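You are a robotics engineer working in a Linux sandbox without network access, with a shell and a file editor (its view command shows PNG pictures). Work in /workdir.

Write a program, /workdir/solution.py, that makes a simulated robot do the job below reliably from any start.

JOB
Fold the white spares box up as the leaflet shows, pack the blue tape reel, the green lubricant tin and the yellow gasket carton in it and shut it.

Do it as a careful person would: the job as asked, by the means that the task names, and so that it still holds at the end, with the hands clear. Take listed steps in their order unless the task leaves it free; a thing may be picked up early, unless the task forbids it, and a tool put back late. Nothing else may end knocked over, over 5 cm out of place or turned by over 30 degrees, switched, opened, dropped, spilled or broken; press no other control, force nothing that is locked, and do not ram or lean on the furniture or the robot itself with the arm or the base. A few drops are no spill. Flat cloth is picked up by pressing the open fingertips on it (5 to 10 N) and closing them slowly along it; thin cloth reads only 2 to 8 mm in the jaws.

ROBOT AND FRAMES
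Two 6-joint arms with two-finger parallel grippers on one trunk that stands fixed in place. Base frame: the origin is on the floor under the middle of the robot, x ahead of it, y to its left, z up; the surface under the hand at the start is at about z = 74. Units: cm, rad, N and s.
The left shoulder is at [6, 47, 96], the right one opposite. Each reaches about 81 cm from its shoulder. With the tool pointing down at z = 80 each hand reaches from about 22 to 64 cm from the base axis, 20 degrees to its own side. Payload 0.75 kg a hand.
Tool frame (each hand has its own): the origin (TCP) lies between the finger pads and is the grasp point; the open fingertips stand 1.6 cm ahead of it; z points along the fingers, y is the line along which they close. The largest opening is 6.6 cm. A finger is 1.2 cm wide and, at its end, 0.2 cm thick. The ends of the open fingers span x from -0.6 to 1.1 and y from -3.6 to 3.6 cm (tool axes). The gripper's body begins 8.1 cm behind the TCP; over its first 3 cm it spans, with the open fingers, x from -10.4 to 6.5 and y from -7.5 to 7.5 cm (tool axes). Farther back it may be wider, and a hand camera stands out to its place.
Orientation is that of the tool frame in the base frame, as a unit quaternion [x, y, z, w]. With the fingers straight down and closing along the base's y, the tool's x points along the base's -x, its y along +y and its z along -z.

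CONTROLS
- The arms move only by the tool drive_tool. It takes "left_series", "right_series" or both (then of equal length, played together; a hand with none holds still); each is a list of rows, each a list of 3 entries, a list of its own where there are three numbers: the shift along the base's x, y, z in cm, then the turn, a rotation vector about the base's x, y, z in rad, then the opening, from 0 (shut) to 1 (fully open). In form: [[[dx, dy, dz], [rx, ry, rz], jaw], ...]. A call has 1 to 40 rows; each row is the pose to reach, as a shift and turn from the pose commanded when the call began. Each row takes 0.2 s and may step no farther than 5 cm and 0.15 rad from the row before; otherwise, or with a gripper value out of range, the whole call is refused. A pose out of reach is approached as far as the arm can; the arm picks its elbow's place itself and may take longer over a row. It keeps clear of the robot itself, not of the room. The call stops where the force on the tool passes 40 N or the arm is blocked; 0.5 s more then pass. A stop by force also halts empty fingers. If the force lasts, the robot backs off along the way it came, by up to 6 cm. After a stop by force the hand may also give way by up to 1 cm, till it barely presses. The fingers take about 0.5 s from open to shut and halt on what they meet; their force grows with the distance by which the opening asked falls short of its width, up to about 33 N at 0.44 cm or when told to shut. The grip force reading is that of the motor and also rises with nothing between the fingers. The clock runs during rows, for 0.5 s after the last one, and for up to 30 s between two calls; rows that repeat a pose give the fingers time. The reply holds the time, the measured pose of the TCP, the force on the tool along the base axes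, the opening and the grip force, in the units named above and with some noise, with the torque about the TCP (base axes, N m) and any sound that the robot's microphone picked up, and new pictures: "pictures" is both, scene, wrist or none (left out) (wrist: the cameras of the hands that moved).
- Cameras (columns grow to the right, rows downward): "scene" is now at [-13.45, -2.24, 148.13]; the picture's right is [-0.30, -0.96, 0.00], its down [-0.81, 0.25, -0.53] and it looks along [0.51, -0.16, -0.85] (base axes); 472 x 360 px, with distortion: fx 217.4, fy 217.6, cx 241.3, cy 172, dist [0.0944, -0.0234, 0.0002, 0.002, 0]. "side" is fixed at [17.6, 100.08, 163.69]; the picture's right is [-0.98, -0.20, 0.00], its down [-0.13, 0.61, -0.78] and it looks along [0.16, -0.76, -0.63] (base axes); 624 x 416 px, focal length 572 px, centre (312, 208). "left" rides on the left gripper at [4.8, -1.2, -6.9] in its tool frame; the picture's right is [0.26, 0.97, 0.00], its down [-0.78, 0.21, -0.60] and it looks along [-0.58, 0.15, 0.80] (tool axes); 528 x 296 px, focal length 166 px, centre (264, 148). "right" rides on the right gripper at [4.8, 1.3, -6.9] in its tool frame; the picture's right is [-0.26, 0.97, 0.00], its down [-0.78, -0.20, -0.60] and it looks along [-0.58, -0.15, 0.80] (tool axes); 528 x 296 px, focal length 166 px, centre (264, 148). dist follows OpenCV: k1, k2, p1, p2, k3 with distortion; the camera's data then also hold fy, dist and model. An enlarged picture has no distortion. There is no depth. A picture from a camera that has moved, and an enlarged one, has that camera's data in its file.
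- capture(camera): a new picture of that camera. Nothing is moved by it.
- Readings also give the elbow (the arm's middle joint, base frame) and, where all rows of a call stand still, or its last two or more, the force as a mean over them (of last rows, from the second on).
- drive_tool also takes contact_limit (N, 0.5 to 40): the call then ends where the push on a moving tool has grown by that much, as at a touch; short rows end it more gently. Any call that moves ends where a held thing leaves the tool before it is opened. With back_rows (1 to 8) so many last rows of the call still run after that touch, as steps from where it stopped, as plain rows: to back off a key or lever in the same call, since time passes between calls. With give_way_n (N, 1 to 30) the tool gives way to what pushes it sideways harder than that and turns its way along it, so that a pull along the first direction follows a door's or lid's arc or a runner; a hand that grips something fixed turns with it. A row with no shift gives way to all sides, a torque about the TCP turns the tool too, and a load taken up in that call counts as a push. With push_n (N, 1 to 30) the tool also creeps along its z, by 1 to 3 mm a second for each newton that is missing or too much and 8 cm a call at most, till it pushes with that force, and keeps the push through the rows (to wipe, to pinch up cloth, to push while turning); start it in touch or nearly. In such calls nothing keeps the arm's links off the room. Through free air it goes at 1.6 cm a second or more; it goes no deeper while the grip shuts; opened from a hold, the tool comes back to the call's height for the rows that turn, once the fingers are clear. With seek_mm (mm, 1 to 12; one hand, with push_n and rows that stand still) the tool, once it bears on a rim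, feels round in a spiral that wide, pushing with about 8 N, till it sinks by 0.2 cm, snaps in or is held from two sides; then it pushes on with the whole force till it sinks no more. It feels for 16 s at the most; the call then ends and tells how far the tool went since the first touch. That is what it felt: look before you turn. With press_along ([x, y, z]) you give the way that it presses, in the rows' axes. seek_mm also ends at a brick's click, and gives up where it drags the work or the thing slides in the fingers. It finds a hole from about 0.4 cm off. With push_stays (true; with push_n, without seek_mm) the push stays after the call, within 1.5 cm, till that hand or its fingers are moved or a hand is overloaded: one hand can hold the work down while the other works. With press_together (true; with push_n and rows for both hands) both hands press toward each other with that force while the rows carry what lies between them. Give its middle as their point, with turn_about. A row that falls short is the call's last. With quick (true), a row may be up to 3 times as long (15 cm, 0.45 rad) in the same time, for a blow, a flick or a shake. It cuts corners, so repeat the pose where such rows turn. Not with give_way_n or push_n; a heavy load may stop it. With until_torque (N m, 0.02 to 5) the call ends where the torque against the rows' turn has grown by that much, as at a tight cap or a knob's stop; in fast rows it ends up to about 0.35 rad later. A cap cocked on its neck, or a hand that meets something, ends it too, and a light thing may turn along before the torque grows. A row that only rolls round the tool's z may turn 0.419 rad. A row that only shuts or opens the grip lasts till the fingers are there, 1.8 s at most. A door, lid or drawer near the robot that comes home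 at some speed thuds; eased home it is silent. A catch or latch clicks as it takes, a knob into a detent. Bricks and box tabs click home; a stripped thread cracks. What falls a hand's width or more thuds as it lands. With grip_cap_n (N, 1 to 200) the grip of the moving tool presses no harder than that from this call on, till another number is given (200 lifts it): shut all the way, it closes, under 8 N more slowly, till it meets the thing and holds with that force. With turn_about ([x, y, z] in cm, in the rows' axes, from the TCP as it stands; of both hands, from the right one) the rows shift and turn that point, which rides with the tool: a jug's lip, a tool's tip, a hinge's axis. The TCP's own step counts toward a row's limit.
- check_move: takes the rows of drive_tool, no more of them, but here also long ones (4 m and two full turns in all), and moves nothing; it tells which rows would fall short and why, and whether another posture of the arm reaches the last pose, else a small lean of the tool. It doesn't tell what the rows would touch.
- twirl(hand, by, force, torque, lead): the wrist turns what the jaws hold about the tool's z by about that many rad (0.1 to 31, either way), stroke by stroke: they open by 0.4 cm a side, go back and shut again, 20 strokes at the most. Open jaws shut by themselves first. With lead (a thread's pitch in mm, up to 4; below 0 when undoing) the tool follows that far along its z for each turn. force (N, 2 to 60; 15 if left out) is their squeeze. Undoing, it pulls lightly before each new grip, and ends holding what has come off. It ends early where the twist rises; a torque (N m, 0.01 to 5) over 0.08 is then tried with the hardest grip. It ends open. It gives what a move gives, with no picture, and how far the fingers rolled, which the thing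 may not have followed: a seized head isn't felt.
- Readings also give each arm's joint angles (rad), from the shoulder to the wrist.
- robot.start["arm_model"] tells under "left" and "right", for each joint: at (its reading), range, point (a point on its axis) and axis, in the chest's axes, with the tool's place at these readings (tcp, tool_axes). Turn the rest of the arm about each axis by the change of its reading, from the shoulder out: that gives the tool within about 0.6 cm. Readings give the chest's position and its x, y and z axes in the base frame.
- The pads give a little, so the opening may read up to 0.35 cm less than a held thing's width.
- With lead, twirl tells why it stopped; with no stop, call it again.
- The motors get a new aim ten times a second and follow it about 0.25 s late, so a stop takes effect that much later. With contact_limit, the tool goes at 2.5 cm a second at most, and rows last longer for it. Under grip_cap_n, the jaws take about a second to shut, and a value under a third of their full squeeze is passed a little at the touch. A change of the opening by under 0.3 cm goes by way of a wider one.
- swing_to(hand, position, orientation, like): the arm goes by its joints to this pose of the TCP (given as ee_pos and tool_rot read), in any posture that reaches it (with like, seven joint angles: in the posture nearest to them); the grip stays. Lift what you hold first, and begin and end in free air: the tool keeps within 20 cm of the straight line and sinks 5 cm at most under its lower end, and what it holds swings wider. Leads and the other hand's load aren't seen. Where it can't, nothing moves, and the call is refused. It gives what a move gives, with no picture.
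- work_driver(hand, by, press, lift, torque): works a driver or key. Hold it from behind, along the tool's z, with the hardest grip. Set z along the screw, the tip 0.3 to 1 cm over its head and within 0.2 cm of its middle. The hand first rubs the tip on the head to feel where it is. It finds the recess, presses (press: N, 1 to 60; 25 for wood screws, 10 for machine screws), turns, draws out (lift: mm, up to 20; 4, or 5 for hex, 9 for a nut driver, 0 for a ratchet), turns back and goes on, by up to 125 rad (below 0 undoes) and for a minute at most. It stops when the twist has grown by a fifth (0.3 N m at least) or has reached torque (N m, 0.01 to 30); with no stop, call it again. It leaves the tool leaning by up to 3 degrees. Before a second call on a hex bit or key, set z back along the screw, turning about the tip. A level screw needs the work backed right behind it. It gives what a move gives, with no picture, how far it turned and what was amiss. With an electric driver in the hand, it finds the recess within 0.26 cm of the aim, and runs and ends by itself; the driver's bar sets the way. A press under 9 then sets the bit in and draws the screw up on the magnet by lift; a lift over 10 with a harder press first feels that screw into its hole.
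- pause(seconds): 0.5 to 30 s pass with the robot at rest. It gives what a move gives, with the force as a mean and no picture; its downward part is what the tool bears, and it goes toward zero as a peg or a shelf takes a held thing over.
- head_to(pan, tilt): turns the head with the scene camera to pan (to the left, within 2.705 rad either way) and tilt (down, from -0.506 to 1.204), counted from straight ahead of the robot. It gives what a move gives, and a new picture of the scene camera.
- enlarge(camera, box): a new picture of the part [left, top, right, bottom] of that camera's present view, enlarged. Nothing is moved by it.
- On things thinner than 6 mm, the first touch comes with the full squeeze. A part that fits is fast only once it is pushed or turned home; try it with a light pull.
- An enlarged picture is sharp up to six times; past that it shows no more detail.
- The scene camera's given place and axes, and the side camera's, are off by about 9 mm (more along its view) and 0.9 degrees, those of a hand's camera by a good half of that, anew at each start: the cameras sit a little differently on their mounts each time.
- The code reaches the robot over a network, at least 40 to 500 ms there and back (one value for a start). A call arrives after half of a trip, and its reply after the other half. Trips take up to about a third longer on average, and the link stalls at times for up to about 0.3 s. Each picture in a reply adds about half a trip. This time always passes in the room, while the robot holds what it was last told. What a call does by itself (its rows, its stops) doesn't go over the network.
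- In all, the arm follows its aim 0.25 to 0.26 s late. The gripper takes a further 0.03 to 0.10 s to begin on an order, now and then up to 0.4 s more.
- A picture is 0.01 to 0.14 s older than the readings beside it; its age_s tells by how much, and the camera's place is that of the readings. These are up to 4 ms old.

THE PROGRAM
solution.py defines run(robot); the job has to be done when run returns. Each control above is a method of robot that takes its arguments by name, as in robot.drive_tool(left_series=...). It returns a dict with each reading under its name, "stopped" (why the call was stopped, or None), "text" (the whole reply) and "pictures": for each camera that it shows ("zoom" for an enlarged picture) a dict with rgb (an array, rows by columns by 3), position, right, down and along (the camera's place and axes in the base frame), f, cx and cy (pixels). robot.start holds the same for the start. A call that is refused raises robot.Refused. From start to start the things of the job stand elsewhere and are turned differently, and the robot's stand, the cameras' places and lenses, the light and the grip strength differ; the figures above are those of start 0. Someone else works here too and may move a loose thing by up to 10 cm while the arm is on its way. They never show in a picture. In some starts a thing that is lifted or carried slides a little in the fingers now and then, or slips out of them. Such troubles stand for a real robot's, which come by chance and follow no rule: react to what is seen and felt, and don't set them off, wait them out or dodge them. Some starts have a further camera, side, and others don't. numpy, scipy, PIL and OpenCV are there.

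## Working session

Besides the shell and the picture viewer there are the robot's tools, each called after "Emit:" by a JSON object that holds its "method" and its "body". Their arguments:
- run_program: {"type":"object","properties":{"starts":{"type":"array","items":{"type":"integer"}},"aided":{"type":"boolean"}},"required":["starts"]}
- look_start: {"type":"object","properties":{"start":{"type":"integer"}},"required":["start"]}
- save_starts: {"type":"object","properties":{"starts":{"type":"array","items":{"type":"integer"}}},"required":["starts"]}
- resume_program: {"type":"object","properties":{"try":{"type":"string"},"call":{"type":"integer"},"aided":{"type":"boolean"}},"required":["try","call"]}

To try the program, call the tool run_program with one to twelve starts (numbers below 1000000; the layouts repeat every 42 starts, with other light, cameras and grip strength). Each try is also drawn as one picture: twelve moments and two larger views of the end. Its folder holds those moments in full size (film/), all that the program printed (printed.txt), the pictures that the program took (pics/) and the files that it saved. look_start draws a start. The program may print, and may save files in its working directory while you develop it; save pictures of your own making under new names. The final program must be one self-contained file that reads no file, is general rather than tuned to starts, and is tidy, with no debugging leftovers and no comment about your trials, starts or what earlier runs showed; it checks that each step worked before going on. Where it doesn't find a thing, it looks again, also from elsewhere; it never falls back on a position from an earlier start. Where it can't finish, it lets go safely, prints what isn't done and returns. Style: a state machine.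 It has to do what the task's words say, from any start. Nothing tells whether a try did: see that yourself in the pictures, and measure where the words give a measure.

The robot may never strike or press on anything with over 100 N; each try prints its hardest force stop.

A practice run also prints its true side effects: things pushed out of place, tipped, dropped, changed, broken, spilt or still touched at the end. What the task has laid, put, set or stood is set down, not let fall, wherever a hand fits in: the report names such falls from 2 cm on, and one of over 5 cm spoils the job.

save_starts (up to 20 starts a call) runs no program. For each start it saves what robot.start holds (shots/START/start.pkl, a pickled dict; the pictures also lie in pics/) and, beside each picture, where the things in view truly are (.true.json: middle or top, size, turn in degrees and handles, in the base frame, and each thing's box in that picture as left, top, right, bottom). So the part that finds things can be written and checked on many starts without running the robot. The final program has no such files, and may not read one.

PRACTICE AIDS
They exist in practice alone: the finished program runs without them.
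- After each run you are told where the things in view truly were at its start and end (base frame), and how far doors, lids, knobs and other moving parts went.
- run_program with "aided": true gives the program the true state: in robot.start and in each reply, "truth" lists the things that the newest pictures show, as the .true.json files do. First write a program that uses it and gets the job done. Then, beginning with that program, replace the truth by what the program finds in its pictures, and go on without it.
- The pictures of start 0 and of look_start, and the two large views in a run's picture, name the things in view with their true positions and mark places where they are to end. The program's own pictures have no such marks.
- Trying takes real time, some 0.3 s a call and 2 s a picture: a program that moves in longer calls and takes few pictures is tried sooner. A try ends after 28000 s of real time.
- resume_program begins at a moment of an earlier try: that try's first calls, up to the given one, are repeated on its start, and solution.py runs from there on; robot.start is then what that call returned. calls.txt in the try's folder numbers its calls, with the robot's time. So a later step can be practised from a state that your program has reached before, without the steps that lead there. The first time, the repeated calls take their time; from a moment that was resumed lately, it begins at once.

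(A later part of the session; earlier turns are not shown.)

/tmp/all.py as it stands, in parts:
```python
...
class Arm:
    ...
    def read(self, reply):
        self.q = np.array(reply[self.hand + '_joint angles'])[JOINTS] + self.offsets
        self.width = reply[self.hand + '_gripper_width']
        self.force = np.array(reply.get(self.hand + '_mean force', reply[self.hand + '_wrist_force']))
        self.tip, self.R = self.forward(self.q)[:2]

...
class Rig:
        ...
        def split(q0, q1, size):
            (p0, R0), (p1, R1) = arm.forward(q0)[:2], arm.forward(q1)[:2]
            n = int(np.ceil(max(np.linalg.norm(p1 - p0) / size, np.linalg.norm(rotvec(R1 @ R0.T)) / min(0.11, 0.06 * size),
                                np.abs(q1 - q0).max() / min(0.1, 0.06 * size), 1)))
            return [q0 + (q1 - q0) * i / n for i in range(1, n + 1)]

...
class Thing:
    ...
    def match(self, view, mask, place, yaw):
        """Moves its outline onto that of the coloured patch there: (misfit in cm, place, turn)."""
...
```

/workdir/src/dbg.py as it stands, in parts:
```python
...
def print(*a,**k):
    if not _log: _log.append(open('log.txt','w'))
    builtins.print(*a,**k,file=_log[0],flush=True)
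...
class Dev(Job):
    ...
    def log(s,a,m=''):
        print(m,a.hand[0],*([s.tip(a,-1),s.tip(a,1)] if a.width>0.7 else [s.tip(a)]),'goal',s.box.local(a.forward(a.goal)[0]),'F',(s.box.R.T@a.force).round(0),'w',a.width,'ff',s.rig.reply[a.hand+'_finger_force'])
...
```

Emit:
{"method": "run_program", "body": {"starts": [0,9,10,23], "aided": true}}

```text
start 0: the program ran to its end; ended at 1473 s after 734 calls; force stops 0; side effects: none; picture: runs/082_start0/film.png
truly, at the start (base frame, cm): white spares box middle [33.5, 11.3, 74.1], turned -81.0 degrees; blue tape reel middle [42.2, -10.7, 74.8], turned -2.0 degrees; white spares box inside top [33.7, 11.3, 74.3], turned -81.0 degrees; green lubricant tin middle [50.9, -6.8, 74.9], turned -97.0 degrees; yellow gasket carton middle [25.6, -13.5, 74.9], turned 143.0 degrees; white spares box back wall middle [41.5, 12.6, 74.1], turned to -0.0 degrees (shut 90.0, open 0.0); white spares box left back ear middle [39.6, 23.7, 74.1], turned to 0.0 degrees (shut 90.0, open 0.0); white spares box left side middle [31.7, 22.5, 74.1], turned to 0.0 degrees (shut 90.0, open 0.0); white spares box lid middle [48.9, 13.8, 74.1], turned to -0.0 degrees (shut 90.0, open 0.0); white spares box left lid wing middle [47.5, 24.0, 74.1], turned to 0.0 degrees (shut 90.0, open 0.0); white spares box front wall middle [25.5, 10.0, 74.1], turned to -0.0 degrees (shut 90.0, open 0.0); white spares box left front ear middle [23.5, 21.1, 74.1], turned to -0.0 degrees (shut 90.0, open 0.0); white spares box right back ear middle [43.2, 1.5, 74.1], turned to 0.0 degrees (shut 90.0, open 0.0); white spares box wall top middle [23.1, 9.6, 74.1], turned to -0.0 degrees (shut 90.0, open 0.0); white spares box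 right side middle [35.3, 0.1, 74.1], turned to 0.0 degrees (shut 90.0, open 0.0); black diffuser middle [36.1, -29.2, 75.2], turned -90.0 degrees
truly, at the end (base frame, cm): white spares box middle [34.0, 9.4, 74.1], turned -41.0 degrees; blue tape reel middle [43.7, -16.5, 74.8], turned -8.0 degrees; white spares box inside top [34.2, 9.5, 74.3], turned -41.0 degrees; green lubricant tin middle [52.3, -19.7, 74.9], turned -107.0 degrees; yellow gasket carton middle [26.9, -19.5, 74.9], turned 133.0 degrees; cream impeller middle [27.3, -38.0, 75.0], turned -90.0 degrees; clamp bridge middle [30.8, 40.0, 74.7], turned 0.0 degrees; cream impeller middle [36.1, -38.0, 75.0], turned -73.0 degrees; clamp bridge middle [25.3, 40.0, 74.7], turned 0.0 degrees; black thumb knob middle [37.8, 43.2, 74.9], turned -90.0 degrees; black thumb knob middle [37.8, 36.8, 74.9], turned -90.0 degrees; black diffuser middle [27.3, -29.2, 75.2], turned -90.0 degrees; white spares box left lid wing middle [36.4, 27.8, 77.1], turned to 1.4 degrees (shut 90.0, open 0.0); black diffuser middle [36.1, -29.2, 75.2], turned -90.0 degrees; blue valve cap middle [45.0, 43.2, 75.7], turned -90.0 degrees; blue valve cap middle [46.0, 38.4, 75.7], turned -91.0 degrees
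truly, parts that move: white spares box back wall turns from 90 (shut) to 0 (open) degrees: -0 at the start, -1.2 to 48.5 on the way, 17.1 at the end; white spares box left back ear turns from 90 (shut) to 0 (open) degrees: 0 at the start, -76.9 to 154.9 on the way, 86.5 at the end; white spares box left side turns from 90 (shut) to 0 (open) degrees: 0 at the start, 0 to 160.2 on the way, 90 at the end; white spares box lid turns from 90 (shut) to 0 (open) degrees: -0 at the start, -0.6 to 4.5 on the way, -0.2 at the end; white spares box left lid wing turns from 90 (shut) to 0 (open) degrees: 0 at the start, 0 to 1.4 on the way, 1.4 at the end; white spares box front wall turns from 90 (shut) to 0 (open) degrees: -0 at the start, -0.3 to 90.8 on the way, 31.2 at the end; white spares box left front ear turns from 90 (shut) to 0 (open) degrees: -0 at the start, -76.9 to 157.6 on the way, 89.1 at the end; white spares box right back ear turns from 90 (shut) to 0 (open) degrees: 0 at the start, -72.4 to 154.1 on the way, 88 at the end
back real 1503 survey1 clear4 sides9 ears6 crease5 front8 back9

start 9: the program ran to its end; ended at 2865 s after 1284 calls; force stops 0; side effects: none; picture: runs/082_start9/film.png
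truly, at the start (base frame, cm): white spares box middle [26.7, 20.2, 74.1], turned -79.0 degrees; blue tape reel middle [31.4, -0.1, 74.8], turned 138.0 degrees; white spares box inside top [26.9, 20.3, 74.3], turned -79.0 degrees; green lubricant tin middle [50.3, 8.0, 74.9], turned -45.0 degrees; yellow gasket carton middle [42.4, 0.0, 74.9], turned 90.0 degrees; white spares box right side middle [28.9, 9.1, 74.1], turned to 0.0 degrees (shut 90.0, open 0.0); white spares box right back ear middle [36.8, 10.7, 74.1], turned to 0.0 degrees (shut 90.0, open 0.0); black diffuser middle [31.1, -19.2, 75.2], turned -90.0 degrees; black diffuser middle [39.9, -19.2, 75.2], turned -90.0 degrees; white spares box right front ear middle [20.8, 7.6, 74.1], turned to -0.0 degrees (shut 90.0, open 0.0); white spares box left lid wing middle [40.3, 33.4, 74.1], turned to 0.0 degrees (shut 90.0, open 0.0); white spares box right lid wing middle [44.3, 13.2, 74.1], turned to 0.0 degrees (shut 90.0, open 0.0); blue valve cap middle [46.8, 46.8, 75.7], turned -90.0 degrees; blue valve cap middle [40.0, 46.8, 75.7], turned -90.0 degrees; black diffuser middle [22.3, -19.2, 75.2], turned -90.0 degrees; black diffuser middle [48.7, -19.2, 75.2], turned -90.0 degrees
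truly, at the end (base frame, cm): white spares box middle [25.2, 8.6, 78.0], turned -69.0 degrees; blue tape reel middle [52.0, -35.7, 74.8], turned 130.0 degrees; green lubricant tin middle [28.9, -34.9, 74.9], turned -65.0 degrees; yellow gasket carton middle [57.1, -14.0, 74.9], turned 70.0 degrees; black thumb knob middle [32.8, 46.8, 74.9], turned -90.0 degrees; blue valve cap middle [40.0, 46.8, 75.7], turned -90.0 degrees; clamp bridge middle [25.8, 50.0, 74.7], turned 0.0 degrees; black thumb knob middle [32.8, 53.2, 74.9], turned -90.0 degrees; cream impeller middle [31.1, -28.0, 75.0], turned -73.0 degrees; blue valve cap middle [40.0, 53.2, 75.7], turned -90.0 degrees; clamp bridge middle [20.3, 50.0, 74.7], turned 0.0 degrees; blue valve cap middle [46.8, 46.8, 75.7], turned -90.0 degrees; cream impeller middle [39.9, -28.0, 75.0], turned -56.0 degrees; cream impeller middle [22.3, -28.0, 75.0], turned -90.0 degrees; blue valve cap middle [46.8, 53.2, 75.7], turned -90.0 degrees; white spares box left side middle [23.2, 17.6, 79.6], turned to 89.9 degrees (shut 90.0, open 0.0)
truly, parts that move: white spares box right side turns from 90 (shut) to 0 (open) degrees: 0 at the start, 0 to 159 on the way, 90 at the end; white spares box right back ear turns from 90 (shut) to 0 (open) degrees: 0 at the start, -73.2 to 157.8 on the way, 88 at the end; white spares box right front ear turns from 90 (shut) to 0 (open) degrees: -0 at the start, -73.3 to 154.8 on the way, 89.6 at the end; white spares box left lid wing turns from 90 (shut) to 0 (open) degrees: 0 at the start, 0 to 0.7 on the way, 0.7 at the end; white spares box right lid wing turns from 90 (shut) to 0 (open) degrees: 0 at the start, 0 to 0.7 on the way, 0.6 at the end; white spares box left back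 ear turns from 90 (shut) to 0 (open) degrees: 0 at the start, -68.6 to 157 on the way, 87.7 at the end; white spares box left side turns from 90 (shut) to 0 (open) degrees: 0 at the start, 0 to 157.6 on the way, 89.9 at the end; white spares box back wall turns from 90 (shut) to 0 (open) degrees: -0 at the start, -0.3 to 89.9 on the way, 40.4 at the end
lid real 2823 survey1 clear5 sides7 ears7 crease10 front3 back3 lid42

start 10: the program ran to its end; ended at 2322 s after 1221 calls; force stops 0; side effects: none; picture: runs/082_start10/film.png
truly, at the start (base frame, cm): white spares box middle [44.9, 10.3, 74.1], turned 3.0 degrees; blue tape reel middle [32.3, -7.4, 74.8], turned -166.0 degrees; white spares box inside top [44.9, 10.5, 74.3], turned 3.0 degrees; green lubricant tin middle [44.9, -12.2, 74.9], turned -114.0 degrees; yellow gasket carton middle [62.5, -13.3, 74.9], turned -23.0 degrees; black diffuser middle [36.1, -29.2, 75.2], turned -90.0 degrees; black diffuser middle [27.3, -29.2, 75.2], turned -90.0 degrees; white spares box left back ear middle [33.2, 17.8, 74.1], turned to 0.0 degrees (shut 90.0, open 0.0); white spares box left front ear middle [34.0, 1.5, 74.1], turned to -0.0 degrees (shut 90.0, open 0.0); white spares box left side middle [33.6, 9.8, 74.1], turned to 0.0 degrees (shut 90.0, open 0.0); white spares box inner wall middle [45.5, -2.7, 74.1], turned to 0.0 degrees (shut 90.0, open 0.0); white spares box left lid wing middle [33.9, 25.7, 74.1], turned to 0.0 degrees (shut 90.0, open 0.0); black diffuser middle [44.9, -29.2, 75.2], turned -90.0 degrees; white spares box wall top middle [45.4, -0.2, 74.1], turned to -0.0 degrees (shut 90.0, open 0.0); white spares box back wall middle [44.5, 18.4, 74.1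], turned to -0.0 degrees (shut 90.0, open 0.0); white spares box front wall middle [45.3, 2.2, 74.1], turned to -0.0 degrees (shut 90.0, open 0.0)
truly, at the end (base frame, cm): white spares box middle [30.7, 9.2, 78.0], turned -70.0 degrees; blue tape reel middle [32.4, -18.8, 74.8], turned -175.0 degrees; white spares box inside top [30.9, 9.3, 78.0], turned -70.0 degrees; green lubricant tin middle [48.7, -15.9, 74.9], turned -120.0 degrees; yellow gasket carton middle [62.5, -13.3, 74.9], turned -23.0 degrees; clamp bridge middle [30.8, 40.0, 74.7], turned 0.0 degrees; cream impeller middle [27.3, -38.0, 75.0], turned -90.0 degrees; black thumb knob middle [37.8, 43.2, 74.9], turned -90.0 degrees; cream impeller middle [36.1, -38.0, 75.0], turned -73.0 degrees; black thumb knob middle [37.8, 36.8, 74.9], turned -90.0 degrees; clamp bridge middle [25.3, 40.0, 74.7], turned 0.0 degrees; black diffuser middle [27.3, -29.2, 75.2], turned -90.0 degrees; black diffuser middle [36.1, -29.2, 75.2], turned -90.0 degrees; blue valve cap middle [45.0, 43.2, 75.7], turned -90.0 degrees; blue valve cap middle [45.0, 36.8, 75.7], turned -90.0 degrees; cream impeller middle [44.9, -38.0, 75.0], turned -56.0 degrees
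truly, parts that move: white spares box left back ear turns from 90 (shut) to 0 (open) degrees: 0 at the start, -78.2 to 153.2 on the way, 86.9 at the end; white spares box left front ear turns from 90 (shut) to 0 (open) degrees: -0 at the start, -78.3 to 156.5 on the way, 89.6 at the end; white spares box left side turns from 90 (shut) to 0 (open) degrees: 0 at the start, 0 to 160.6 on the way, 91 at the end; white spares box inner wall turns from 90 (shut) to 0 (open) degrees: 0 at the start, 0 to 109.3 on the way, 98.9 at the end; white spares box left lid wing turns from 90 (shut) to 0 (open) degrees: 0 at the start, 0 to 0.5 on the way, 0.4 at the end; white spares box wall top turns from 90 (shut) to 0 (open) degrees: -0 at the start, -0 to 97.8 on the way, 80 at the end; white spares box back wall turns from 90 (shut) to 0 (open) degrees: -0 at the start, -0.8 to 90.4 on the way, 40.4 at the end; white spares box front wall turns from 90 (shut) to 0 (open) degrees: -0 at the start, -0.2 to 90.6 on the way, 89.4 at the end
lid real 2430 survey1 clear3 sides11 ears6 crease4 front4 back3 lid42

start 23: the program ran to its end; ended at 2761 s after 1296 calls; force stops 4, the hardest at 42 N; side effects: none; picture: runs/082_start23/film.png
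truly, at the start (base frame, cm): white spares box middle [44.7, 30.0, 74.1], turned -61.0 degrees; blue tape reel middle [47.7, 9.7, 74.8], turned 6.0 degrees; white spares box inside top [44.9, 30.1, 74.3], turned -61.0 degrees; green lubricant tin middle [43.4, -3.1, 74.9], turned 106.0 degrees; yellow gasket carton middle [58.8, 12.7, 74.9], turned 0.0 degrees; white spares box left side middle [39.2, 39.9, 74.1], turned to 0.0 degrees (shut 90.0, open 0.0); black diffuser middle [32.3, -14.2, 75.2], turned -90.0 degrees; white spares box left front ear middle [32.0, 35.8, 74.1], turned to -0.0 degrees (shut 90.0, open 0.0); white spares box left back ear middle [46.2, 43.7, 74.1], turned to 0.0 degrees (shut 90.0, open 0.0); black thumb knob middle [42.8, 51.8, 74.9], turned -90.0 degrees; black diffuser middle [41.1, -14.2, 75.2], turned -90.0 degrees; clamp bridge middle [35.8, 55.0, 74.7], turned 0.0 degrees; white spares box front wall middle [37.7, 26.0, 74.1], turned to -0.0 degrees (shut 90.0, open 0.0); clamp bridge middle [30.3, 55.0, 74.7], turned 0.0 degrees; blue valve cap middle [50.0, 51.8, 75.7], turned -90.0 degrees; white spares box wall top middle [35.5, 24.8, 74.1], turned to -0.0 degrees (shut 90.0, open 0.0)
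truly, at the end (base frame, cm): white spares box middle [35.4, 3.5, 74.1], turned -2.0 degrees; blue tape reel middle [29.1, 4.5, 75.1], turned -46.0 degrees; white spares box inside top [35.4, 3.7, 74.3], turned -2.0 degrees; green lubricant tin middle [33.6, 2.9, 75.1], turned -169.0 degrees; yellow gasket carton middle [40.0, 3.5, 75.2], turned -94.0 degrees; clamp bridge middle [30.3, 55.0, 74.7], turned 0.0 degrees; clamp bridge middle [35.8, 55.0, 74.7], turned 0.0 degrees; black thumb knob middle [42.8, 51.8, 74.9], turned -90.0 degrees; black thumb knob middle [42.8, 58.2, 74.9], turned -90.0 degrees; blue valve cap middle [50.0, 51.8, 75.7], turned -90.0 degrees; cream impeller middle [32.3, -23.0, 75.0], turned -90.0 degrees; cream impeller middle [41.1, -23.0, 75.0], turned -73.0 degrees; blue valve cap middle [50.0, 58.2, 75.7], turned -90.0 degrees; blue valve cap middle [56.8, 51.8, 75.7], turned -90.0 degrees; black diffuser middle [32.3, -14.0, 75.2], turned -90.0 degrees; cream impeller middle [49.9, -23.0, 75.0], turned -56.0 degrees
truly, parts that move: white spares box left side turns from 90 (shut) to 0 (open) degrees: 0 at the start, 0 to 158.6 on the way, 90.1 at the end; white spares box left front ear turns from 90 (shut) to 0 (open) degrees: -0 at the start, -71.8 to 155.9 on the way, 89.5 at the end; white spares box left back ear turns from 90 (shut) to 0 (open) degrees: 0 at the start, -71.8 to 155.8 on the way, 89.3 at the end; white spares box front wall turns from 90 (shut) to 0 (open) degrees: -0 at the start, -0.2 to 90.7 on the way, 89.4 at the end; white spares box wall top turns from 90 (shut) to 0 (open) degrees: -0 at the start, -0.1 to 97.9 on the way, 80.1 at the end; white spares box inner wall turns from 90 (shut) to 0 (open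) degrees: 0 at the start, -0.1 to 111.7 on the way, 98.8 at the end; white spares box right front ear turns from 90 (shut) to 0 (open) degrees: -0 at the start, -75.9 to 158.9 on the way, 89.5 at the end; white spares box right side turns from 90 (shut) to 0 (open) degrees: 0 at the start, -0.1 to 159.8 on the way, 88.7 at the end
close real 2854 survey1 clear6 sides15 ears11 crease8 front6 back3 lid16 pack5 close9
```

```bash
cd /workdir; cat > tools/ms.sh <<'E'
#!/bin/bash
# one line per turn
python3 - "$@" <<'P'
import sys,re,glob
d=sys.argv[1]; pat=sys.argv[2] if len(sys.argv)>2 else '.'; lim=int(sys.argv[3]) if len(sys.argv)>3 else 99
txt=open(f'/workdir/runs/{d}/log.txt').read(); k=0
for blk in txt.split('== ')[1:]:
    L=blk.split('\n'); h=L[0].split()
    if not re.match(pat,h[0]) or len(L)<3: continue
    k+=1
    if k>lim: break
    o=f'{h[0][:5]} c{h[2]} '
    for l in L[1:]:
        l=re.sub(r'\[-?\d+ r[\d.]+ [\d.]+\]','',l).strip()
        if l.startswith(('lift','pair','move','carry','tip')): o+=' '.join(re.split(r'[\[(]',l)[0].replace('the ','').replace('pair ','').split())+(' '+re.findall(r'\[ ?([\d.]+)',l)[0] if l.startswith('pair') else '')+' '
        elif l.startswith('see'):
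            m=re.match(r'see \d+ \(\[(.*?), (.*?), .*?\], (.*?), (.*?)\)(.*)',l); last=f'-> {m[1]},{m[2]},{float(m[3]):.0f}{m[5]} ' if m else '-> ? '
            if l==[x.strip() for x in L if x.strip().startswith('see')][-1]: o+=last
        elif l.startswith(('Could','STOP','SOUND','VISION','travel')): o+='|'+l[:(40 if l.startswith('STOP') else 90)]+'| '
    print(o)
P
E
chmod +x tools/ms.sh; tools/ms.sh 082_start23 '(?!clear|surv)'
```

```text
sides c137 -> 34.9,9.0,-62 
sides c152 lift sideL left 0.2 -> 35.2,8.4,-62 sideL 15 
sides c171 fold sideL left 3.1 -> 35.3,8.1,-64 sideL 92 earBL -39 earFL -39 
sides c201 carry box left 0.1 -> 33.1,8.5,-74 
sides c215 lift sideR left 3.4 -> 33.2,8.6,-74 sideR 0 
sides c232 lift sideR left 3.2 -> 33.4,8.2,-74 sideR 0 
sides c250 lift sideR left 5.6 |STOP 256 stopped in row 1 (left hand): t| -> 32.3,12.0,-75 sideR -0 
sides c265 lift sideR left 1.1 -> 32.6,10.9,-74 sideR 0 
sides c282 lift sideR left 1.0 -> 32.7,10.9,-74 sideR 0 
sides c299 lift sideR left 1.0 -> 32.5,11.9,-75 sideR 0 
sides c316 lift sideR left 1.1 |STOP 328 stopped in row 4 (left hand): t| -> 32.2,13.3,-76 sideR 4 
sides c335 lift sideR left 1.2 -> 32.0,14.2,-77 sideR 12 
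sides c353 carry box left 0.1 -> 34.8,8.5,-75 
sides c366 fold sideR right 4.4 -> 34.7,8.7,-75 sideR 94 earBR -42 earFR -42 
ears c401 carry box left 0.1 -> 36.8,5.7,-89 
ears c410 fold earFL left 4.7 -> 36.7,5.1,-89 sideL 90 earFL 87 
ears c438 carry box left 0.0 -> 36.6,8.6,-89 
ears c449 fold earFR right 3.3 -> 36.4,9.0,-87 sideR 87 sideL 84 earBR -37 earFR 93 
ears c476 fold earBR right 2.9 -> 36.1,9.2,-87 sideR 79 earBR 74 
ears c501 fold earBR right 2.4 -> 35.7,9.5,-86 sideR 76 earBR 80 
ears c526 fold earBR right 2.5 -> 35.6,9.8,-85 sideR 76 earBR 83 
ears c553 fold earBL left 2.6 -> 35.5,9.4,-85 sideL 80 earBR 76 earBL 83 
ears c580 fold earBR right 2.5 -> 35.3,9.8,-85 sideR 76 earBR 75 
ears c605 fold earBR right 2.6 -> 35.1,10.0,-85 sideR 76 earBR 88 
creas c632 carry box right 5.3 -> 34.2,6.6,-20 
creas c645 carry box left 2.8 -> 33.9,5.5,1 
creas c656 carry box left 0.6 -> 34.0,9.4,1 
creas c668 lift inner left 2.3 -> 34.0,9.2,1 earBR 75 inner 1 
creas c687 lift inner left 2.5 -> 34.2,10.6,-1 inner 7 
creas c703 lift inner left 1.2 -> 34.2,12.5,-1 inner 11 
creas c722 crease front wall right 3.7 
front c750 carry box left 0.3 -> 34.9,4.6,4 
front c761 roll front wall right 16. |STOP 790 stopped in row 4 (right hand): | -> 34.6,4.2,5 sideR 90 sideL 90 earFR 89 front 51 top 56 inner 52 
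front c804 carry box left 0.2 -> 33.3,4.6,5 
front c818 carry box left 0.2 -> 34.9,4.7,4 
front c828 roll front wall right 11.3 |STOP 855 stopped in row 1 (right hand): | |SOUND 859 heard: click, click| |travel via 1 0.4 0.1| -> 34.2,7.0,4 earFL 90 front 89 top 79 inner 100 
back c867 carry box left 0.1 -> 32.4,3.9,-29 
back c878 tip box left 1.8 |STOP 891 stopped in row 2 (left hand): t| -> 32.8,5.1,-29 earBR 89 earBL 89 back 42 
lid c903 carry box left 0.9 -> 25.2,8.8,-69 
lid c914 lift flap left 0.6 -> 25.8,8.8,-69 back 40 flap 0 
lid c930 lift flap left 0.5 -> 26.1,8.9,-69 flap 1 
lid c946 lift flap left 0.5 -> 26.1,8.9,-69 flap 1 
lid c962 lift flap left 0.5 -> 25.5,7.6,-64 flap 0 
lid c980 lift flap left 0.5 -> 25.9,7.8,-64 flap 1 
lid c995 lift flap left 0.5 -> 25.8,6.5,-60 back 43 flap 10 
lid c1014 fold flap left 2.8 -> 25.8,6.3,-60 flap 55 
lid c1038 carry box left 3.9 -> 25.2,9.1,-69 
lid c1051 lift wingL left 0.2 |STOP 1056 stopped in row 1 (left hand): | |STOP 1058 stopped in row 6 (left hand): | -> 25.2,7.9,-71 back 38 wingL -0 
lid c1065 lift wingL left 0.2 -> 25.3,7.8,-70 wingL 8 
lid c1084 fold wingL left 3.1 -> 25.0,7.5,-70 wingL 96 
lid c1114 lift wingR left 3.2 -> 25.3,7.0,-70 wingR 6 
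lid c1130 lift wingR left 6.0 -> 24.6,8.2,-71 back 42 wingR 16 
lid c1150 fold wingR right 2.6 -> 24.7,8.1,-70 wingR 100 
pack c1179 carry box right 13.0 -> 34.1,2.6,-4 
pack c1191 move blue tape reel right 0.6 -> 34.1,2.6,-4 
pack c1210 move green lubricant tin right 0.9 -> 34.0,2.2,-5 
pack c1229 move yellow gasket carton right 2.2 -> 35.4,1.9,-3 
close c1251 shut lid left 1.3 |travel via 1 0.6 0.3| |travel via 1 -0.8 -0.9| -> 35.4,3.5,-2 back 86 lid 83 flap 92 
close c1296 |Could not shut the lid: there is no spot at which the hands reach| 
close c1296 |Could not shut the lid: there is no spot at which the hands reach| 
close c1296 |Could not shut the lid: there is no spot at which the hands reach| 
close c1296 |Could not shut the lid: there is no spot at which the hands reach| 
close c1296 |Could not shut the lid: there is no spot at which the hands reach| 
close c1296 |Could not shut the lid: there is no spot at which the hands reach| 
close c1296 |Could not shut the lid: there is no spot at which the hands reach| 
close c1296 |Could not shut the lid: there is no spot at which the hands reach| 
```

```bash
cd /workdir; for n in 0 9 10; do echo "--- $n"; tools/ms.sh 082_start$n '(?!clear|surv)' 44; done | cut -c1-200
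```

```text
--- 0
sides c90 lift sideR left 0.8 -> 33.7,10.0,-79 sideR 0 
sides c108 lift sideR left 0.9 -> 34.0,8.8,-77 sideR 1 
sides c128 lift sideR left 1.4 -> 34.3,7.6,-76 sideR 6 
sides c143 lift sideR left 3.4 |Could not fold the sides up: the left hand cannot reach [35.2 -3.5 74.3]| -> 34.3,7.7,-76 sideR 6 
sides c159 lift sideR left 3.1 -> 34.1,9.0,-78 sideR 13 
sides c175 fold sideR right 1. -> 34.0,9.0,-78 sideR 93 earBR -39 earFR -39 
sides c205 lift sideL left 0.2 -> 34.3,8.6,-77 sideL 14 
sides c224 fold sideL left 2.3 -> 34.0,8.4,-79 sideL 94 earBL -42 earFL -42 
ears c257 carry box left 0.1 -> 36.9,4.4,-90 
ears c271 fold earFL left 5. -> 36.6,3.9,-89 sideL 92 earBL -36 earFL 83 
ears c296 fold earFR right 3.3 -> 36.0,4.4,-92 sideR 89 sideL 91 earBR -35 earFR 82 
ears c325 fold earBR right 2.6 -> 35.6,4.7,-92 sideR 86 earBR 85 
ears c351 fold earBL left 3.5 -> 35.3,4.4,-92 sideL 90 earBL 85 
creas c376 carry box right 2.6 -> 33.7,4.6,0 
creas c386 lift inner right 1.5 -> 33.6,5.6,-1 earFL 87 inner 5 
creas c405 lift inner right 2.9 -> 33.7,6.3,-2 inner 10 
creas c424 crease front wall right 2.5 
front c448 carry box left 0.3 -> 34.7,3.2,2 
front c462 roll front wall right 10.3 |Could not roll the front wall home: it took too much force to roll the front wall| -> 34.8,5.7,0 sideR 89 earFR 93 earFL 92 front 52 top 49 inner 12 
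front c495 roll front wall right 11.9 |Could not roll the front wall home: it took too much force to roll the front wall| -> 34.4,5.7,-1 sideR 92 earFR 90 earFL 89 front 52 top 56 inner 22 
front c528 roll front wall right 11.7 |Could not roll the front wall home: the right hand cannot reach [31.6  1.  76. ]| -> 34.5,6.1,-1 front 52 top 57 inner 22 
front c563 roll front wall right 12.7 |Could not roll the front wall home: the right hand cannot reach [31.6  1.5 76. ]| -> 34.8,8.2,0 front 52 top 57 inner 26 
front c601 carry box left 0.2 -> 34.7,3.4,3 
front c615 roll front wall right 10.2 |SOUND 644 right hand out of reach, approached as far as the arm can: row 9 (row 9: the arm| |SOUND 645 right hand out of reach, approached as far as the arm can:
back c658 carry box right 0.1 -> 32.4,2.3,-30 
back c672 tip box left 1.7 -> 35.7,8.7,-32 front 42 top 46 inner 51 back -0 
back c697 carry box left 0.5 -> 30.6,5.5,-42 
back c711 tip box left 6.7 -> 34.0,9.4,-41 sideR 76 earBR 88 front 31 top 52 inner 60 back 17 
back c734 |Could not fold the back wall up: there is no spot at which the hands reach| 
back c734 |Could not fold the back wall up: there is no spot at which the hands reach| 
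back c734 |Could not fold the back wall up: there is no spot at which the hands reach| 
back c734 |Could not fold the back wall up: there is no spot at which the hands reach| 
back c734 |Could not fold the back wall up: there is no spot at which the hands reach| 
--- 9
sides c112 -> 34.1,6.6,-80 
sides c123 lift sideL left 0.2 -> 34.2,5.9,-79 sideL 11 
sides c142 fold sideL left 1.6 -> 33.9,5.8,-80 sideL 92 earBL -37 earFL -37 
sides c173 lift sideR right 3.8 -> 33.5,5.0,-80 sideR 6 
sides c192 lift sideR right 2.3 -> 33.4,6.0,-81 sideR 16 
sides c211 fold sideR right 2.3 -> 33.2,6.2,-81 sideR 94 earBR -40 earFR -40 
ears c241 carry box left 0.1 -> 36.2,6.0,-89 
ears c252 fold earFL left 4.5 -> 36.1,5.5,-90 sideL 89 earFL 87 
ears c280 fold earFR right 3.4 -> 35.9,6.0,-89 sideR 91 earFR 85 
ears c305 fold earBR right 2.8 -> 35.8,6.5,-88 sideR 92 earBR 84 
ears c333 fold earBL left 3.3 -> 35.5,6.2,-88 sideL 75 earBL 74 
ears c360 fold earBL left 2.9 -> 35.3,5.7,-88 sideL 75 earBL 84 
creas c387 carry box left 1.7 -> 33.4,9.3,1 
creas c399 lift inner left 2.1 -> 33.3,9.7,2 inner 0 
creas c414 lift inner left 1.6 -> 33.4,10.5,-1 inner -0 
creas c433 lift inner left 1.1 -> 33.4,10.7,-1 inner 1 
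creas c451 lift inner left 1.0 -> 33.5,11.0,-2 inner 1 
creas c469 lift inner left 0.9 -> 33.7,13.3,-2 inner 8 
creas c486 lift inner left 0.6 -> 34.1,15.4,-5 inner 13 
creas c502 carry box left 0.0 -> 33.5,9.4,1 
creas c516 crease front wall right 3.3 
front c540 carry box left 0.1 -> 34.5,4.7,5 
front c554 roll front wall right 9. |SOUND 590 heard: click, click| |travel via 1 0.4 0.1| -> 33.8,7.0,5 sideL 90 earFR 90 earFL 90 front 89 top 80 inner 99 
back c598 carry box left 0.1 -> 32.2,4.0,-29 
back c610 tip box left 1.7 -> 33.5,6.8,-29 earBR 90 earBL 90 back 46 
lid c635 carry box left 0.6 -> 24.9,9.0,-68 
lid c646 lift flap left 0.6 -> 25.3,9.1,-68 back 42 flap 0 
lid c663 lift flap left 0.6 -> 26.0,9.4,-68 flap 0 
lid c679 lift flap left 0.6 -> 26.2,9.6,-68 flap 0 
lid c696 lift flap left 0.6 -> 26.8,9.9,-68 flap 0 
lid c713 lift flap left 0.6 -> 27.7,10.3,-68 flap 0 
lid c728 lift flap left 0.5 -> 28.7,10.6,-68 flap 0 
lid c742 carry box left 0.8 -> 25.0,8.7,-70 
lid c754 lift flap left 0.5 -> 26.3,9.1,-70 flap 0 
lid c768 lift flap left 0.5 -> 26.9,9.3,-70 flap 0 
lid c782 lift flap left 0.5 -> 27.7,9.5,-69 flap 0 
lid c798 lift flap left 0.5 -> 28.0,9.5,-69 flap 0 
lid c816 lift flap left 0.5 -> 28.9,9.7,-69 flap 0 
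lid c833 lift flap left 0.5 -> 29.8,10.0,-69 flap 0 
lid c850 carry box left 0.6 -> 24.9,8.7,-70 
lid c864 lift flap left 0.5 -> 25.6,9.0,-70 flap 0 
lid c879 lift flap left 0.5 -> 26.1,9.2,-69 flap 1 
lid c896 lift flap left 0.5 -> 26.9,9.5,-70 flap 0 
lid c911 lift flap left 0.5 -> 28.0,9.8,-70 flap 1 
--- 10
sides c64 -> 47.4,7.2,3 
sides c73 lift sideL left 0.9 -> 45.5,7.4,2 sideL 0 
sides c91 -> 47.7,7.0,2 
sides c102 lift sideL left 1.0 -> 46.3,7.2,2 sideL 3 
sides c120 -> 47.6,7.1,2 
sides c128 lift sideL left 0.9 -> 49.3,7.4,1 sideL 18 
sides c144 fold sideL left 3.8 -> 48.8,7.0,1 sideL 94 earBL -43 earFL -43 
sides c176 carry box left 0.4 -> 33.6,4.8,-90 
sides c186 lift sideR right 2.6 -> 33.7,5.1,-90 sideR 16 
sides c202 fold sideR right 1.8 -> 33.6,5.1,-90 sideR 94 earBR -42 earFR -42 
ears c233 carry box left 0.1 -> 37.5,5.1,-90 
ears c243 fold earFL left 5.1 -> 37.3,4.7,-90 sideL 92 earBL -40 earFL 85 
ears c268 fold earFR right 3.4 -> 37.2,5.0,-90 sideR 92 sideL 90 earFR 84 
ears c295 fold earBR right 2.8 -> 37.0,5.2,-90 sideR 90 earBR 84 
ears c318 fold earBL left 3.4 -> 36.8,4.9,-90 sideL 89 earBL 84 
creas c344 carry box right 1.8 -> 34.5,5.2,0 
creas c358 lift inner right 1.8 -> 34.4,5.1,-1 inner 9 
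creas c375 crease front wall right 2.3 
front c402 roll front wall right 11.5 |Could not roll the front wall home: it took too much force to roll the front wall| -> 36.0,-1.3,12 earFR 88 earFL 88 front 58 top 76 inner 41 
front c436 roll front wall right 8.7 |Could not roll the front wall home: it took too much force to roll the front wall| -> 35.8,-0.4,11 front 52 top 55 inner 27 
front c468 roll front wall right 8.3 |travel via 1 -0.5 -0.8| -> 34.8,2.1,10 sideL 92 front 90 top 76 inner 102 
back c510 carry box right 0.1 -> 33.6,2.9,-31 
back c521 tip box left 1.8 |SOUND 530 heard: click, click| -> 35.0,5.1,-32 earBR 89 earBL 89 top 80 inner 99 back 45 
lid c546 carry box left 0.5 -> 26.3,8.1,-69 
lid c560 lift flap left 0.6 -> 27.2,8.2,-70 back 42 flap 0 
lid c578 lift flap left 0.5 -> 28.0,8.4,-70 flap 0 
lid c593 lift flap left 0.5 -> 28.9,8.7,-70 flap 0 
lid c608 lift flap left 0.5 -> 29.7,8.6,-70 flap 1 
lid c626 lift flap left 0.5 -> 30.6,8.7,-70 flap 0 
lid c643 lift flap left 0.5 -> 31.5,8.8,-70 flap 0 
lid c660 carry box left 0.5 -> 25.7,8.0,-69 
lid c671 lift flap left 0.6 -> 26.8,8.3,-70 flap 0 
lid c689 lift flap left 0.5 -> 27.7,8.5,-69 flap 0 
lid c704 lift flap left 0.5 -> 28.6,8.7,-69 flap 0 
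lid c719 lift flap left 0.5 -> 29.8,8.8,-69 flap 1 
lid c736 lift flap left 0.5 -> 31.1,9.2,-69 flap 0 
lid c751 carry box left 0.6 -> 25.7,8.0,-69 
lid c763 lift flap left 0.6 -> 26.9,8.3,-69 flap 0 
lid c777 lift flap left 0.5 -> 27.6,8.7,-69 flap 0 
lid c793 lift flap left 0.5 -> 28.8,9.0,-69 flap 0 
lid c808 lift flap left 0.5 -> 30.1,9.3,-69 flap 0 
lid c825 lift flap left 0.5 -> 30.7,9.4,-69 flap 0 
lid c842 carry box left 0.7 -> 25.8,8.0,-69 
lid c854 lift flap left 0.6 -> 26.6,8.3,-69 flap 0 
```

View /workdir/runs/082_start23/film.png

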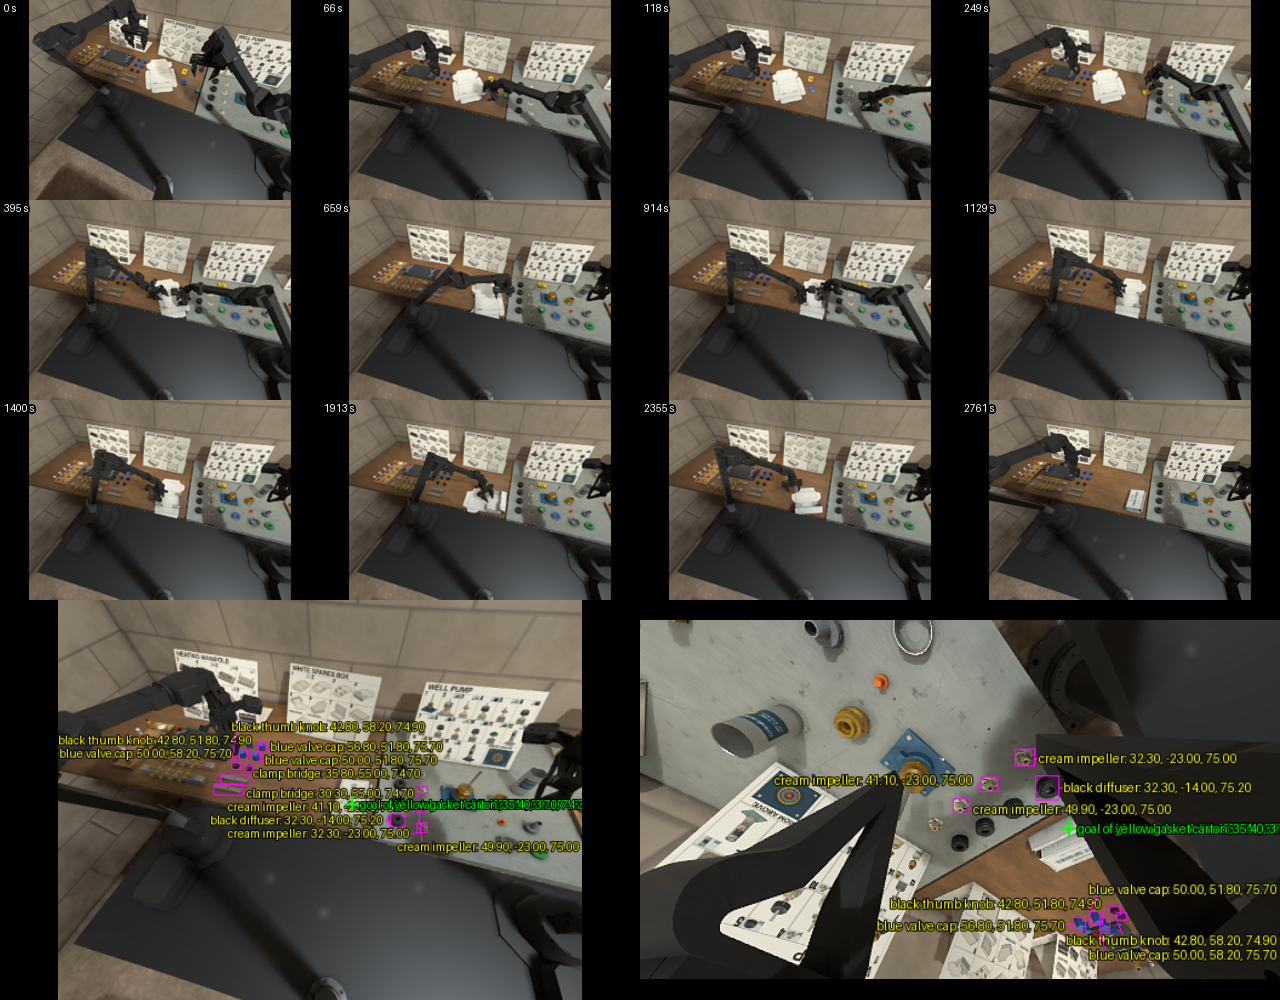

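```bash
cd /workdir; grep -v price runs/082_start9/log.txt | awk '/== lid call 646/,/== lid call 696/' | cut -c1-150; echo; grep -v price runs/082_start10/log.txt | awk '/== lid call 560/,/== lid call 593/' | cut -c1-150; echo;  grep -v price runs/082_start23/log.txt | awk '/== lid call 980/,/== lid call 1014/' | cut -c1-150
```

```text
== lid call 646 t 1556 real 1507 spot [ 24.1   7.7 -68.   45.5]
   lift flap left 0.6 [ 0.   19.1   0.28] 1 0
 l [-0.17 19.35  0.34] [-0.08 25.26  0.05] goal [-0.01 22.06  0.09] F [ 1. -1. 22.] w 5.92 ff 0.2
 l [-0.17 19.35  0.34] [-0.08 25.26  0.05] goal [-0.01 22.06  0.09] F [ 1. -1. 22.] w 5.92 ff 0.2
 l [-0.23 19.95  0.28] [-0.16 24.79  0.02] goal [-0.01 22.06  0.09] F [ 2. -0. 25.] w 4.85 ff 14.7
 l [-0.23 20.39  0.26] [-0.1  24.73  0.38] goal [-0.23 22.37  0.28] F [ 5.  1. 16.] w 4.35 ff 11.6
 l [-0.29 21.04  0.24] goal [-0.23 22.08  0.58] F [ 1. -2. 13.] w 0.0 ff 23.1
   see 663 ([25.3, 9.1, 78.1], -68.0, 42) back 42 flap 0
== lid call 663 t 1590 real 1542 spot [ 24.7   7.9 -67.8  41.9]
   lift flap left 0.6 [ 0.   19.1   0.28] 1 0
 l [-0.02 19.21  0.33] [ 0.07 25.1   0.04] goal [-0.01 22.06  0.09] F [ 1. -0. 25.] w 5.9 ff 0.1
 l [-0.02 19.21  0.33] [ 0.07 25.1   0.04] goal [-0.01 22.06  0.09] F [ 1. -0. 25.] w 5.9 ff 0.1
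 l [-0.05 19.57  0.27] [ 0.04 24.62  0.01] goal [-0.01 22.06  0.09] F [ 3.  1. 27.] w 5.06 ff 13.0
 l [-0.16 19.73  0.18] [-0.01 24.64  0.29] goal [-0.05 22.1   0.28] F [ 4.  1. 18.] w 4.91 ff 15.5
 l [-0.17 19.89  0.15] [-0.17 22.19  0.45] goal [-0.05 21.98  0.62] F [ 2. -1. 16.] w 2.32 ff 0.1
   see 679 ([26.0, 9.4, 78.0], -68.0, 41) flap 0
== lid call 679 t 1623 real 1573 spot [ 25.5   8.2 -67.6  41.1]
   lift flap left 0.6 [ 0.   19.1   0.28] 1 0
 l [ 0.13 19.41  0.29] [ 0.16 25.28  0.01] goal [-0.01 22.06  0.09] F [ 5. -0. 24.] w 5.88 ff 0.0
 l [ 0.13 19.41  0.29] [ 0.16 25.28  0.01] goal [-0.01 22.06  0.09] F [ 5. -0. 24.] w 5.88 ff 0.0
 l [ 0.1  19.82  0.3 ] [ 0.13 24.71  0.06] goal [-0.01 22.06  0.09] F [ 3.  0. 24.] w 4.9 ff 13.0
 l [-0.01 20.2   0.22] [ 0.11 24.67  0.33] goal [ 0.1  22.27  0.28] F [ 5.  2. 16.] w 4.47 ff 13.4
 l [ 0.04 20.62  0.23] [ 0.03 22.05  0.41] goal [ 0.1  22.01  0.59] F [ 2. -0. 15.] w 1.44 ff 0.7
   see 696 ([26.2, 9.6, 78.0], -68.0, 41) flap 0
== lid call 696 t 1656 real 1609 spot [ 25.7   8.4 -67.6  40.9]

== lid call 560 t 1189 real 1200 spot [ 24.2   7.5 -69.   45.4]
   lift flap left 0.6 [ 0.   19.1   0.28] 1 0
 l [ 0.08 19.19  0.23] [ 0.22 25.13 -0.05] goal [-0.01 22.06  0.09] F [ 2. -2. 24.] w 5.94 ff 0.1
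 l [ 0.08 19.22  0.31] [ 0.22 25.19 -0.01] goal [ 0.   22.06  0.05] F [-2. -3. 22.] w 5.98 ff 0.0
 l [ 0.09 20.46  0.22] [ 0.17 24.87 -0.03] goal [ 0.   22.06  0.05] F [ 2.  1. 21.] w 4.42 ff 13.1
 l [ 0.05 20.52  0.22] [ 0.18 24.84  0.3 ] goal [ 0.09 22.67  0.28] F [ 4. -0. 19.] w 4.32 ff 13.4
 l [ 0.07 20.91  0.26] goal [ 0.09 22.58  0.58] F [-4. -7. 19.] w 0.32 ff 0.0
   see 578 ([27.2, 8.2, 78.1], -70.0, 42) back 42 flap 0
== lid call 578 t 1218 real 1230 spot [ 25.3   7.7 -69.6  41.8]
   lift flap left 0.5 [ 0.   19.1   0.28] 1 0
 l [-0.07 19.36  0.26] [-0.03 25.21 -0.02] goal [-0.01 22.06  0.09] F [ 2. -1. 28.] w 5.86 ff 0.1
 l [-0.07 19.36  0.26] [-0.03 25.21 -0.02] goal [-0.01 22.06  0.09] F [ 2. -1. 28.] w 5.86 ff 0.1
 l [-0.16 19.81  0.16] [-0.13 24.8  -0.08] goal [-0.01 22.06  0.09] F [ 4.  2. 28.] w 4.99 ff 13.7
 l [-0.08 19.83  0.31] [ 0.03 24.8   0.45] goal [-0.16 22.31  0.28] F [ 5.  1. 19.] w 4.97 ff 13.6
 l [-0.16 19.84  0.22] [-0.15 22.42  0.56] goal [-0.16 22.25  0.62] F [-1. -3. 20.] w 2.6 ff 0.6
   see 593 ([28.0, 8.4, 78.1], -70.0, 41) flap 0
== lid call 593 t 1245 real 1256 spot [ 26.2   7.9 -70.1  41.3]

== lid call 980 t 2187 real 2304 spot [ 24.5   6.2 -63.9  41.2]
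   lift flap left 0.5 [ 0.   19.1   0.28] 1 0
 l [-0.03 19.2   0.23] [ 0.1  25.14 -0.09] goal [-0.01 22.07  0.09] F [ 1. -2. 26.] w 5.95 ff 0.0
 l [-0.03 19.2   0.23] [ 0.1  25.14 -0.09] goal [-0.01 22.07  0.09] F [ 1. -2. 26.] w 5.95 ff 0.0
 l [-0.09 19.75  0.25] [ 0.03 24.83 -0.01] goal [-0.01 22.07  0.09] F [ 3.  1. 29.] w 5.08 ff 14.8
 l [-0.08 19.75  0.19] [ 0.07 24.78  0.27] goal [-0.09 22.29  0.28] F [ 3. -1. 19.] w 5.03 ff 13.6
 l [-0.07 19.83  0.15] [-0.05 22.66  0.49] goal [-0.09 22.22  0.63] F [-0. -4. 21.] w 2.85 ff 0.0
 l [-0.09 20.09  0.21] goal [-0.09 21.08  0.74] F [ 5.  3. 17.] w 0.0 ff 18.0
   see 995 ([25.9, 7.8, 77.9], -64.0, 40) flap 1
== lid call 995 t 2216 real 2334 spot [ 25.    6.4 -63.9  39.6]
   lift flap left 0.5 [ 0.   19.1   0.28] 1 0
 l [-0.25 19.24  0.26] [-0.1  25.12 -0.03] goal [-0.01 22.07  0.09] F [-3. -2. 23.] w 5.89 ff 0.1
 l [-0.25 19.24  0.26] [-0.1  25.12 -0.03] goal [-0.01 22.07  0.09] F [-3. -2. 23.] w 5.89 ff 0.1
 l [-0.25 19.68  0.25] [-0.13 24.74 -0.02] goal [-0.01 22.07  0.09] F [-0. -0. 23.] w 5.06 ff 13.9
 l [-0.39 21.17  0.16] [-0.29 24.46  0.27] goal [-0.24 22.21  0.28] F [ 7.  3. 14.] w 3.3 ff 14.4
 l [-0.68 20.79  0.24] [-0.76 23.96  0.65] goal [-0.25 21.29  0.51] F [ 7.  8. 11.] w 3.19 ff 16.1
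 l [-0.76 20.42  0.28] [-1.   23.49  1.19] goal [-0.25 21.17  0.79] F [ 4. 10. 17.] w 3.21 ff 15.3
 l [-0.83 20.33  0.27] [-1.12 23.19  1.69] goal [-0.25 21.05  1.07] F [ 2.  9. 20.] w 3.21 ff 15.6
   see 1014 ([25.8, 6.5, 78.2], -60.0, 43) back 43 flap 10
== lid call 1014 t 2251 real 2370 spot [ 24.8   4.9 -59.8  42.7]
```

```bash
cd /workdir; grep -v price runs/082_start0/log.txt | awk '/== front call 462/,/== front call 563/' | sed 's/\] *\[\([^]]*\)\] *\[\([^]]*\)\] *\(\[[^]]*\]\)/] [\1] [\2] \3\n/g' | cut -c1-170
```

```text
== front call 462 t 978 real 936 spot [35.   3.7  2.3  0. ]
   pair roll the front wall right [10.3  3.1  7.   3. ] [-3 -1  0] hold [0.   3.4  0.43] [-0.14 -0.65 -0.74] 1.0
[-9.1  0.9] [-4.5  5.6] [-9.2  0.9] [-4. -3.  1.]
[-8.7  1.9] [-3.8  6.4] [-8.5  1.8] [-1. -2. -6.]
[-7.7  2.9] [-3.4  6.9] [-8.1  2.3] [ 1. -3. -9.]
[-6.4  3.4] [-1.8  7.9] [-6.5  3.2] [-1. -5. -7.]
[-8.1  2.2] [-3.2  7.7] [-7.8  3. ] [1. 1. 0.]
[-17.5   3. ] [-12.6   8. ] [-17.3   3.3] [ 4.  2. -4.]
[-11.7   6.4] [-11.8   6.3] [-14.5   3.1] [-3. -3.  3.]
[-9.7  6.4] [-9.5  6.7] [-12.2   3.4] [-4. -4.  3.]
[-7.1  6.8] [-7.   6.7] [-9.7  3.5] [-3. -5.  3.]
[-5.   6.3] [-5.   6.3] [-7.8  3.1] [-4. -4.  5.]
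[-3.6  5.2] [-3.9  5. ] [-6.8  2.5] [-6. -7.  8.]
[-3.1  3.5] [-3.   3.5] [-6.2  2.3] [-6. -8.  6.]
   STOP 485 stopped in row 1 (right hand): the held thing left the tool; the commanded pose is now the measured one
Could not roll the front wall home: it took too much force to roll the front wall
   see 495 ([34.8, 5.7, 74.1], 0.0, 0) sideR 89 earFR 93 earFL 92 front 52 top 49 inner 12
== front call 495 t 1032 real 987 spot [35.1  6.2 -0.6  0. ]
   pair roll the front wall right [11.9  5.6  5.3  2. ] [-3 -1  6] hold [0.   3.4  0.43] [-0.27 -0.46 -0.85] 1.0
[-8.1  2.2] [-3.6  6.9] [-8.2  2.2] [-3. -5.  3.]
[-8.1  2.6] [-3.1  7.4] [-7.7  2.7] [ 0. -0. -2.]
[-7.7  2.9] [-2.9  7.4] [-7.6  2.8] [ 0. -1. -4.]
[-6.4  3.4] [-1.8  8. ] [-6.5  3.4] [-5. -6.  2.]
[-8.1  2.2] [-3.5  7.1] [-8.2  2.4] [0. 2. 2.]
[-17.5   3. ] [-12.9   7.4] [-17.5   2.8] [ 3.  3. -3.]
[-10.2   6.4] [-10.4   6.3] [-13.1   3.1] [-2. -2.  3.]
[-8.2  6.4] [-7.8  6.6] [-10.5   3.4] [-3. -5.  3.]
[-7.1  6.8] [-6.9  6.8] [-9.6  3.7] [-2. -5.  2.]
[-5.   6.3] [-5.2  6. ] [-7.9  2.8] [-3. -5.  4.]
[-3.6  5.2] [-3.8  5.1] [-6.8  2.6] [-3. -5.  4.]
[-3.1  3.5] [-2.9  3.6] [-6.3  2.3] [-3. -6.  4.]
   STOP 518 stopped in row 5 (right hand): the held thing left the tool; the commanded pose is now the measured one
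Could not roll the front wall home: it took too much force to roll the front wall
   see 528 ([34.4, 5.7, 74.2], -1.0, 0) sideR 92 earFR 90 earFL 89 front 52 top 56 inner 22
== front call 528 t 1095 real 1049 spot [34.7  6.2 -1.1  0. ]
   pair roll the front wall right [11.7  5.4  5.3  1.9] [-3 -1  6] hold [0.   3.4  0.43] [-0.27 -0.46 -0.85] 1.0
[-8.1  2.2] [-3.5  7. ] [-8.2  2.4] [-2. -6.  3.]
[-8.1  2.7] [-3.1  7.3] [-7.7  2.6] [ 1.  0. -3.]
[-7.7  2.9] [-2.9  7.5] [-7.6  2.8] [ 0. -1. -5.]
[-6.4  3.4] [-1.8  7.9] [-6.5  3.3] [-3. -6.  2.]
[-8.1  2.2] [-3.5  7.2] [-8.2  2.5] [-0.  1.  1.]
[-17.5   3. ] [-12.8   7.6] [-17.5   2.9] [ 3.  3. -3.]
[-9.4  6.1] [-9.7  6. ] [-12.4   2.7] [-2. -3.  3.]
[-7.4  6.1] [-7.2  6.2] [-9.9  3. ] [-3. -3.  3.]
[-7.1  6.8] [-7.   6.5] [-9.8  3.3] [-0. -1. -3.]
[-5.   6.3] [-5.3  6.4] [-8.   3.2] [-2. -4.  3.]
[-3.6  5.2] [-3.7  5. ] [-6.6  2.5] [-4. -5.  4.]
[-3.1  3.5] [-3.   3.6] [-6.1  2.4] [-5. -6.  3.]
[-3.3  2.1] [-3.2  2.3] [-6.   1.8] [-4. -6.  5.]
   STOP 553 stopped in row 4 (right hand): the held thing left the tool; the commanded pose is now the measured one
 r [-2.43 -5.79  1.81] [-2.42 -2.94  2.2 ] goal [-2.43 -4.37  2.01] F [2. 6. 2.] w 2.88 ff 2.6
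Could not roll the front wall home: the right hand cannot reach [31.6  1.  76. ]
   see 563 ([34.5, 6.1, 74.2], -1.0, 0) front 52 top 57 inner 22
== front call 563 t 1161 real 1118 spot [34.8  6.6 -0.6  0. ]
```

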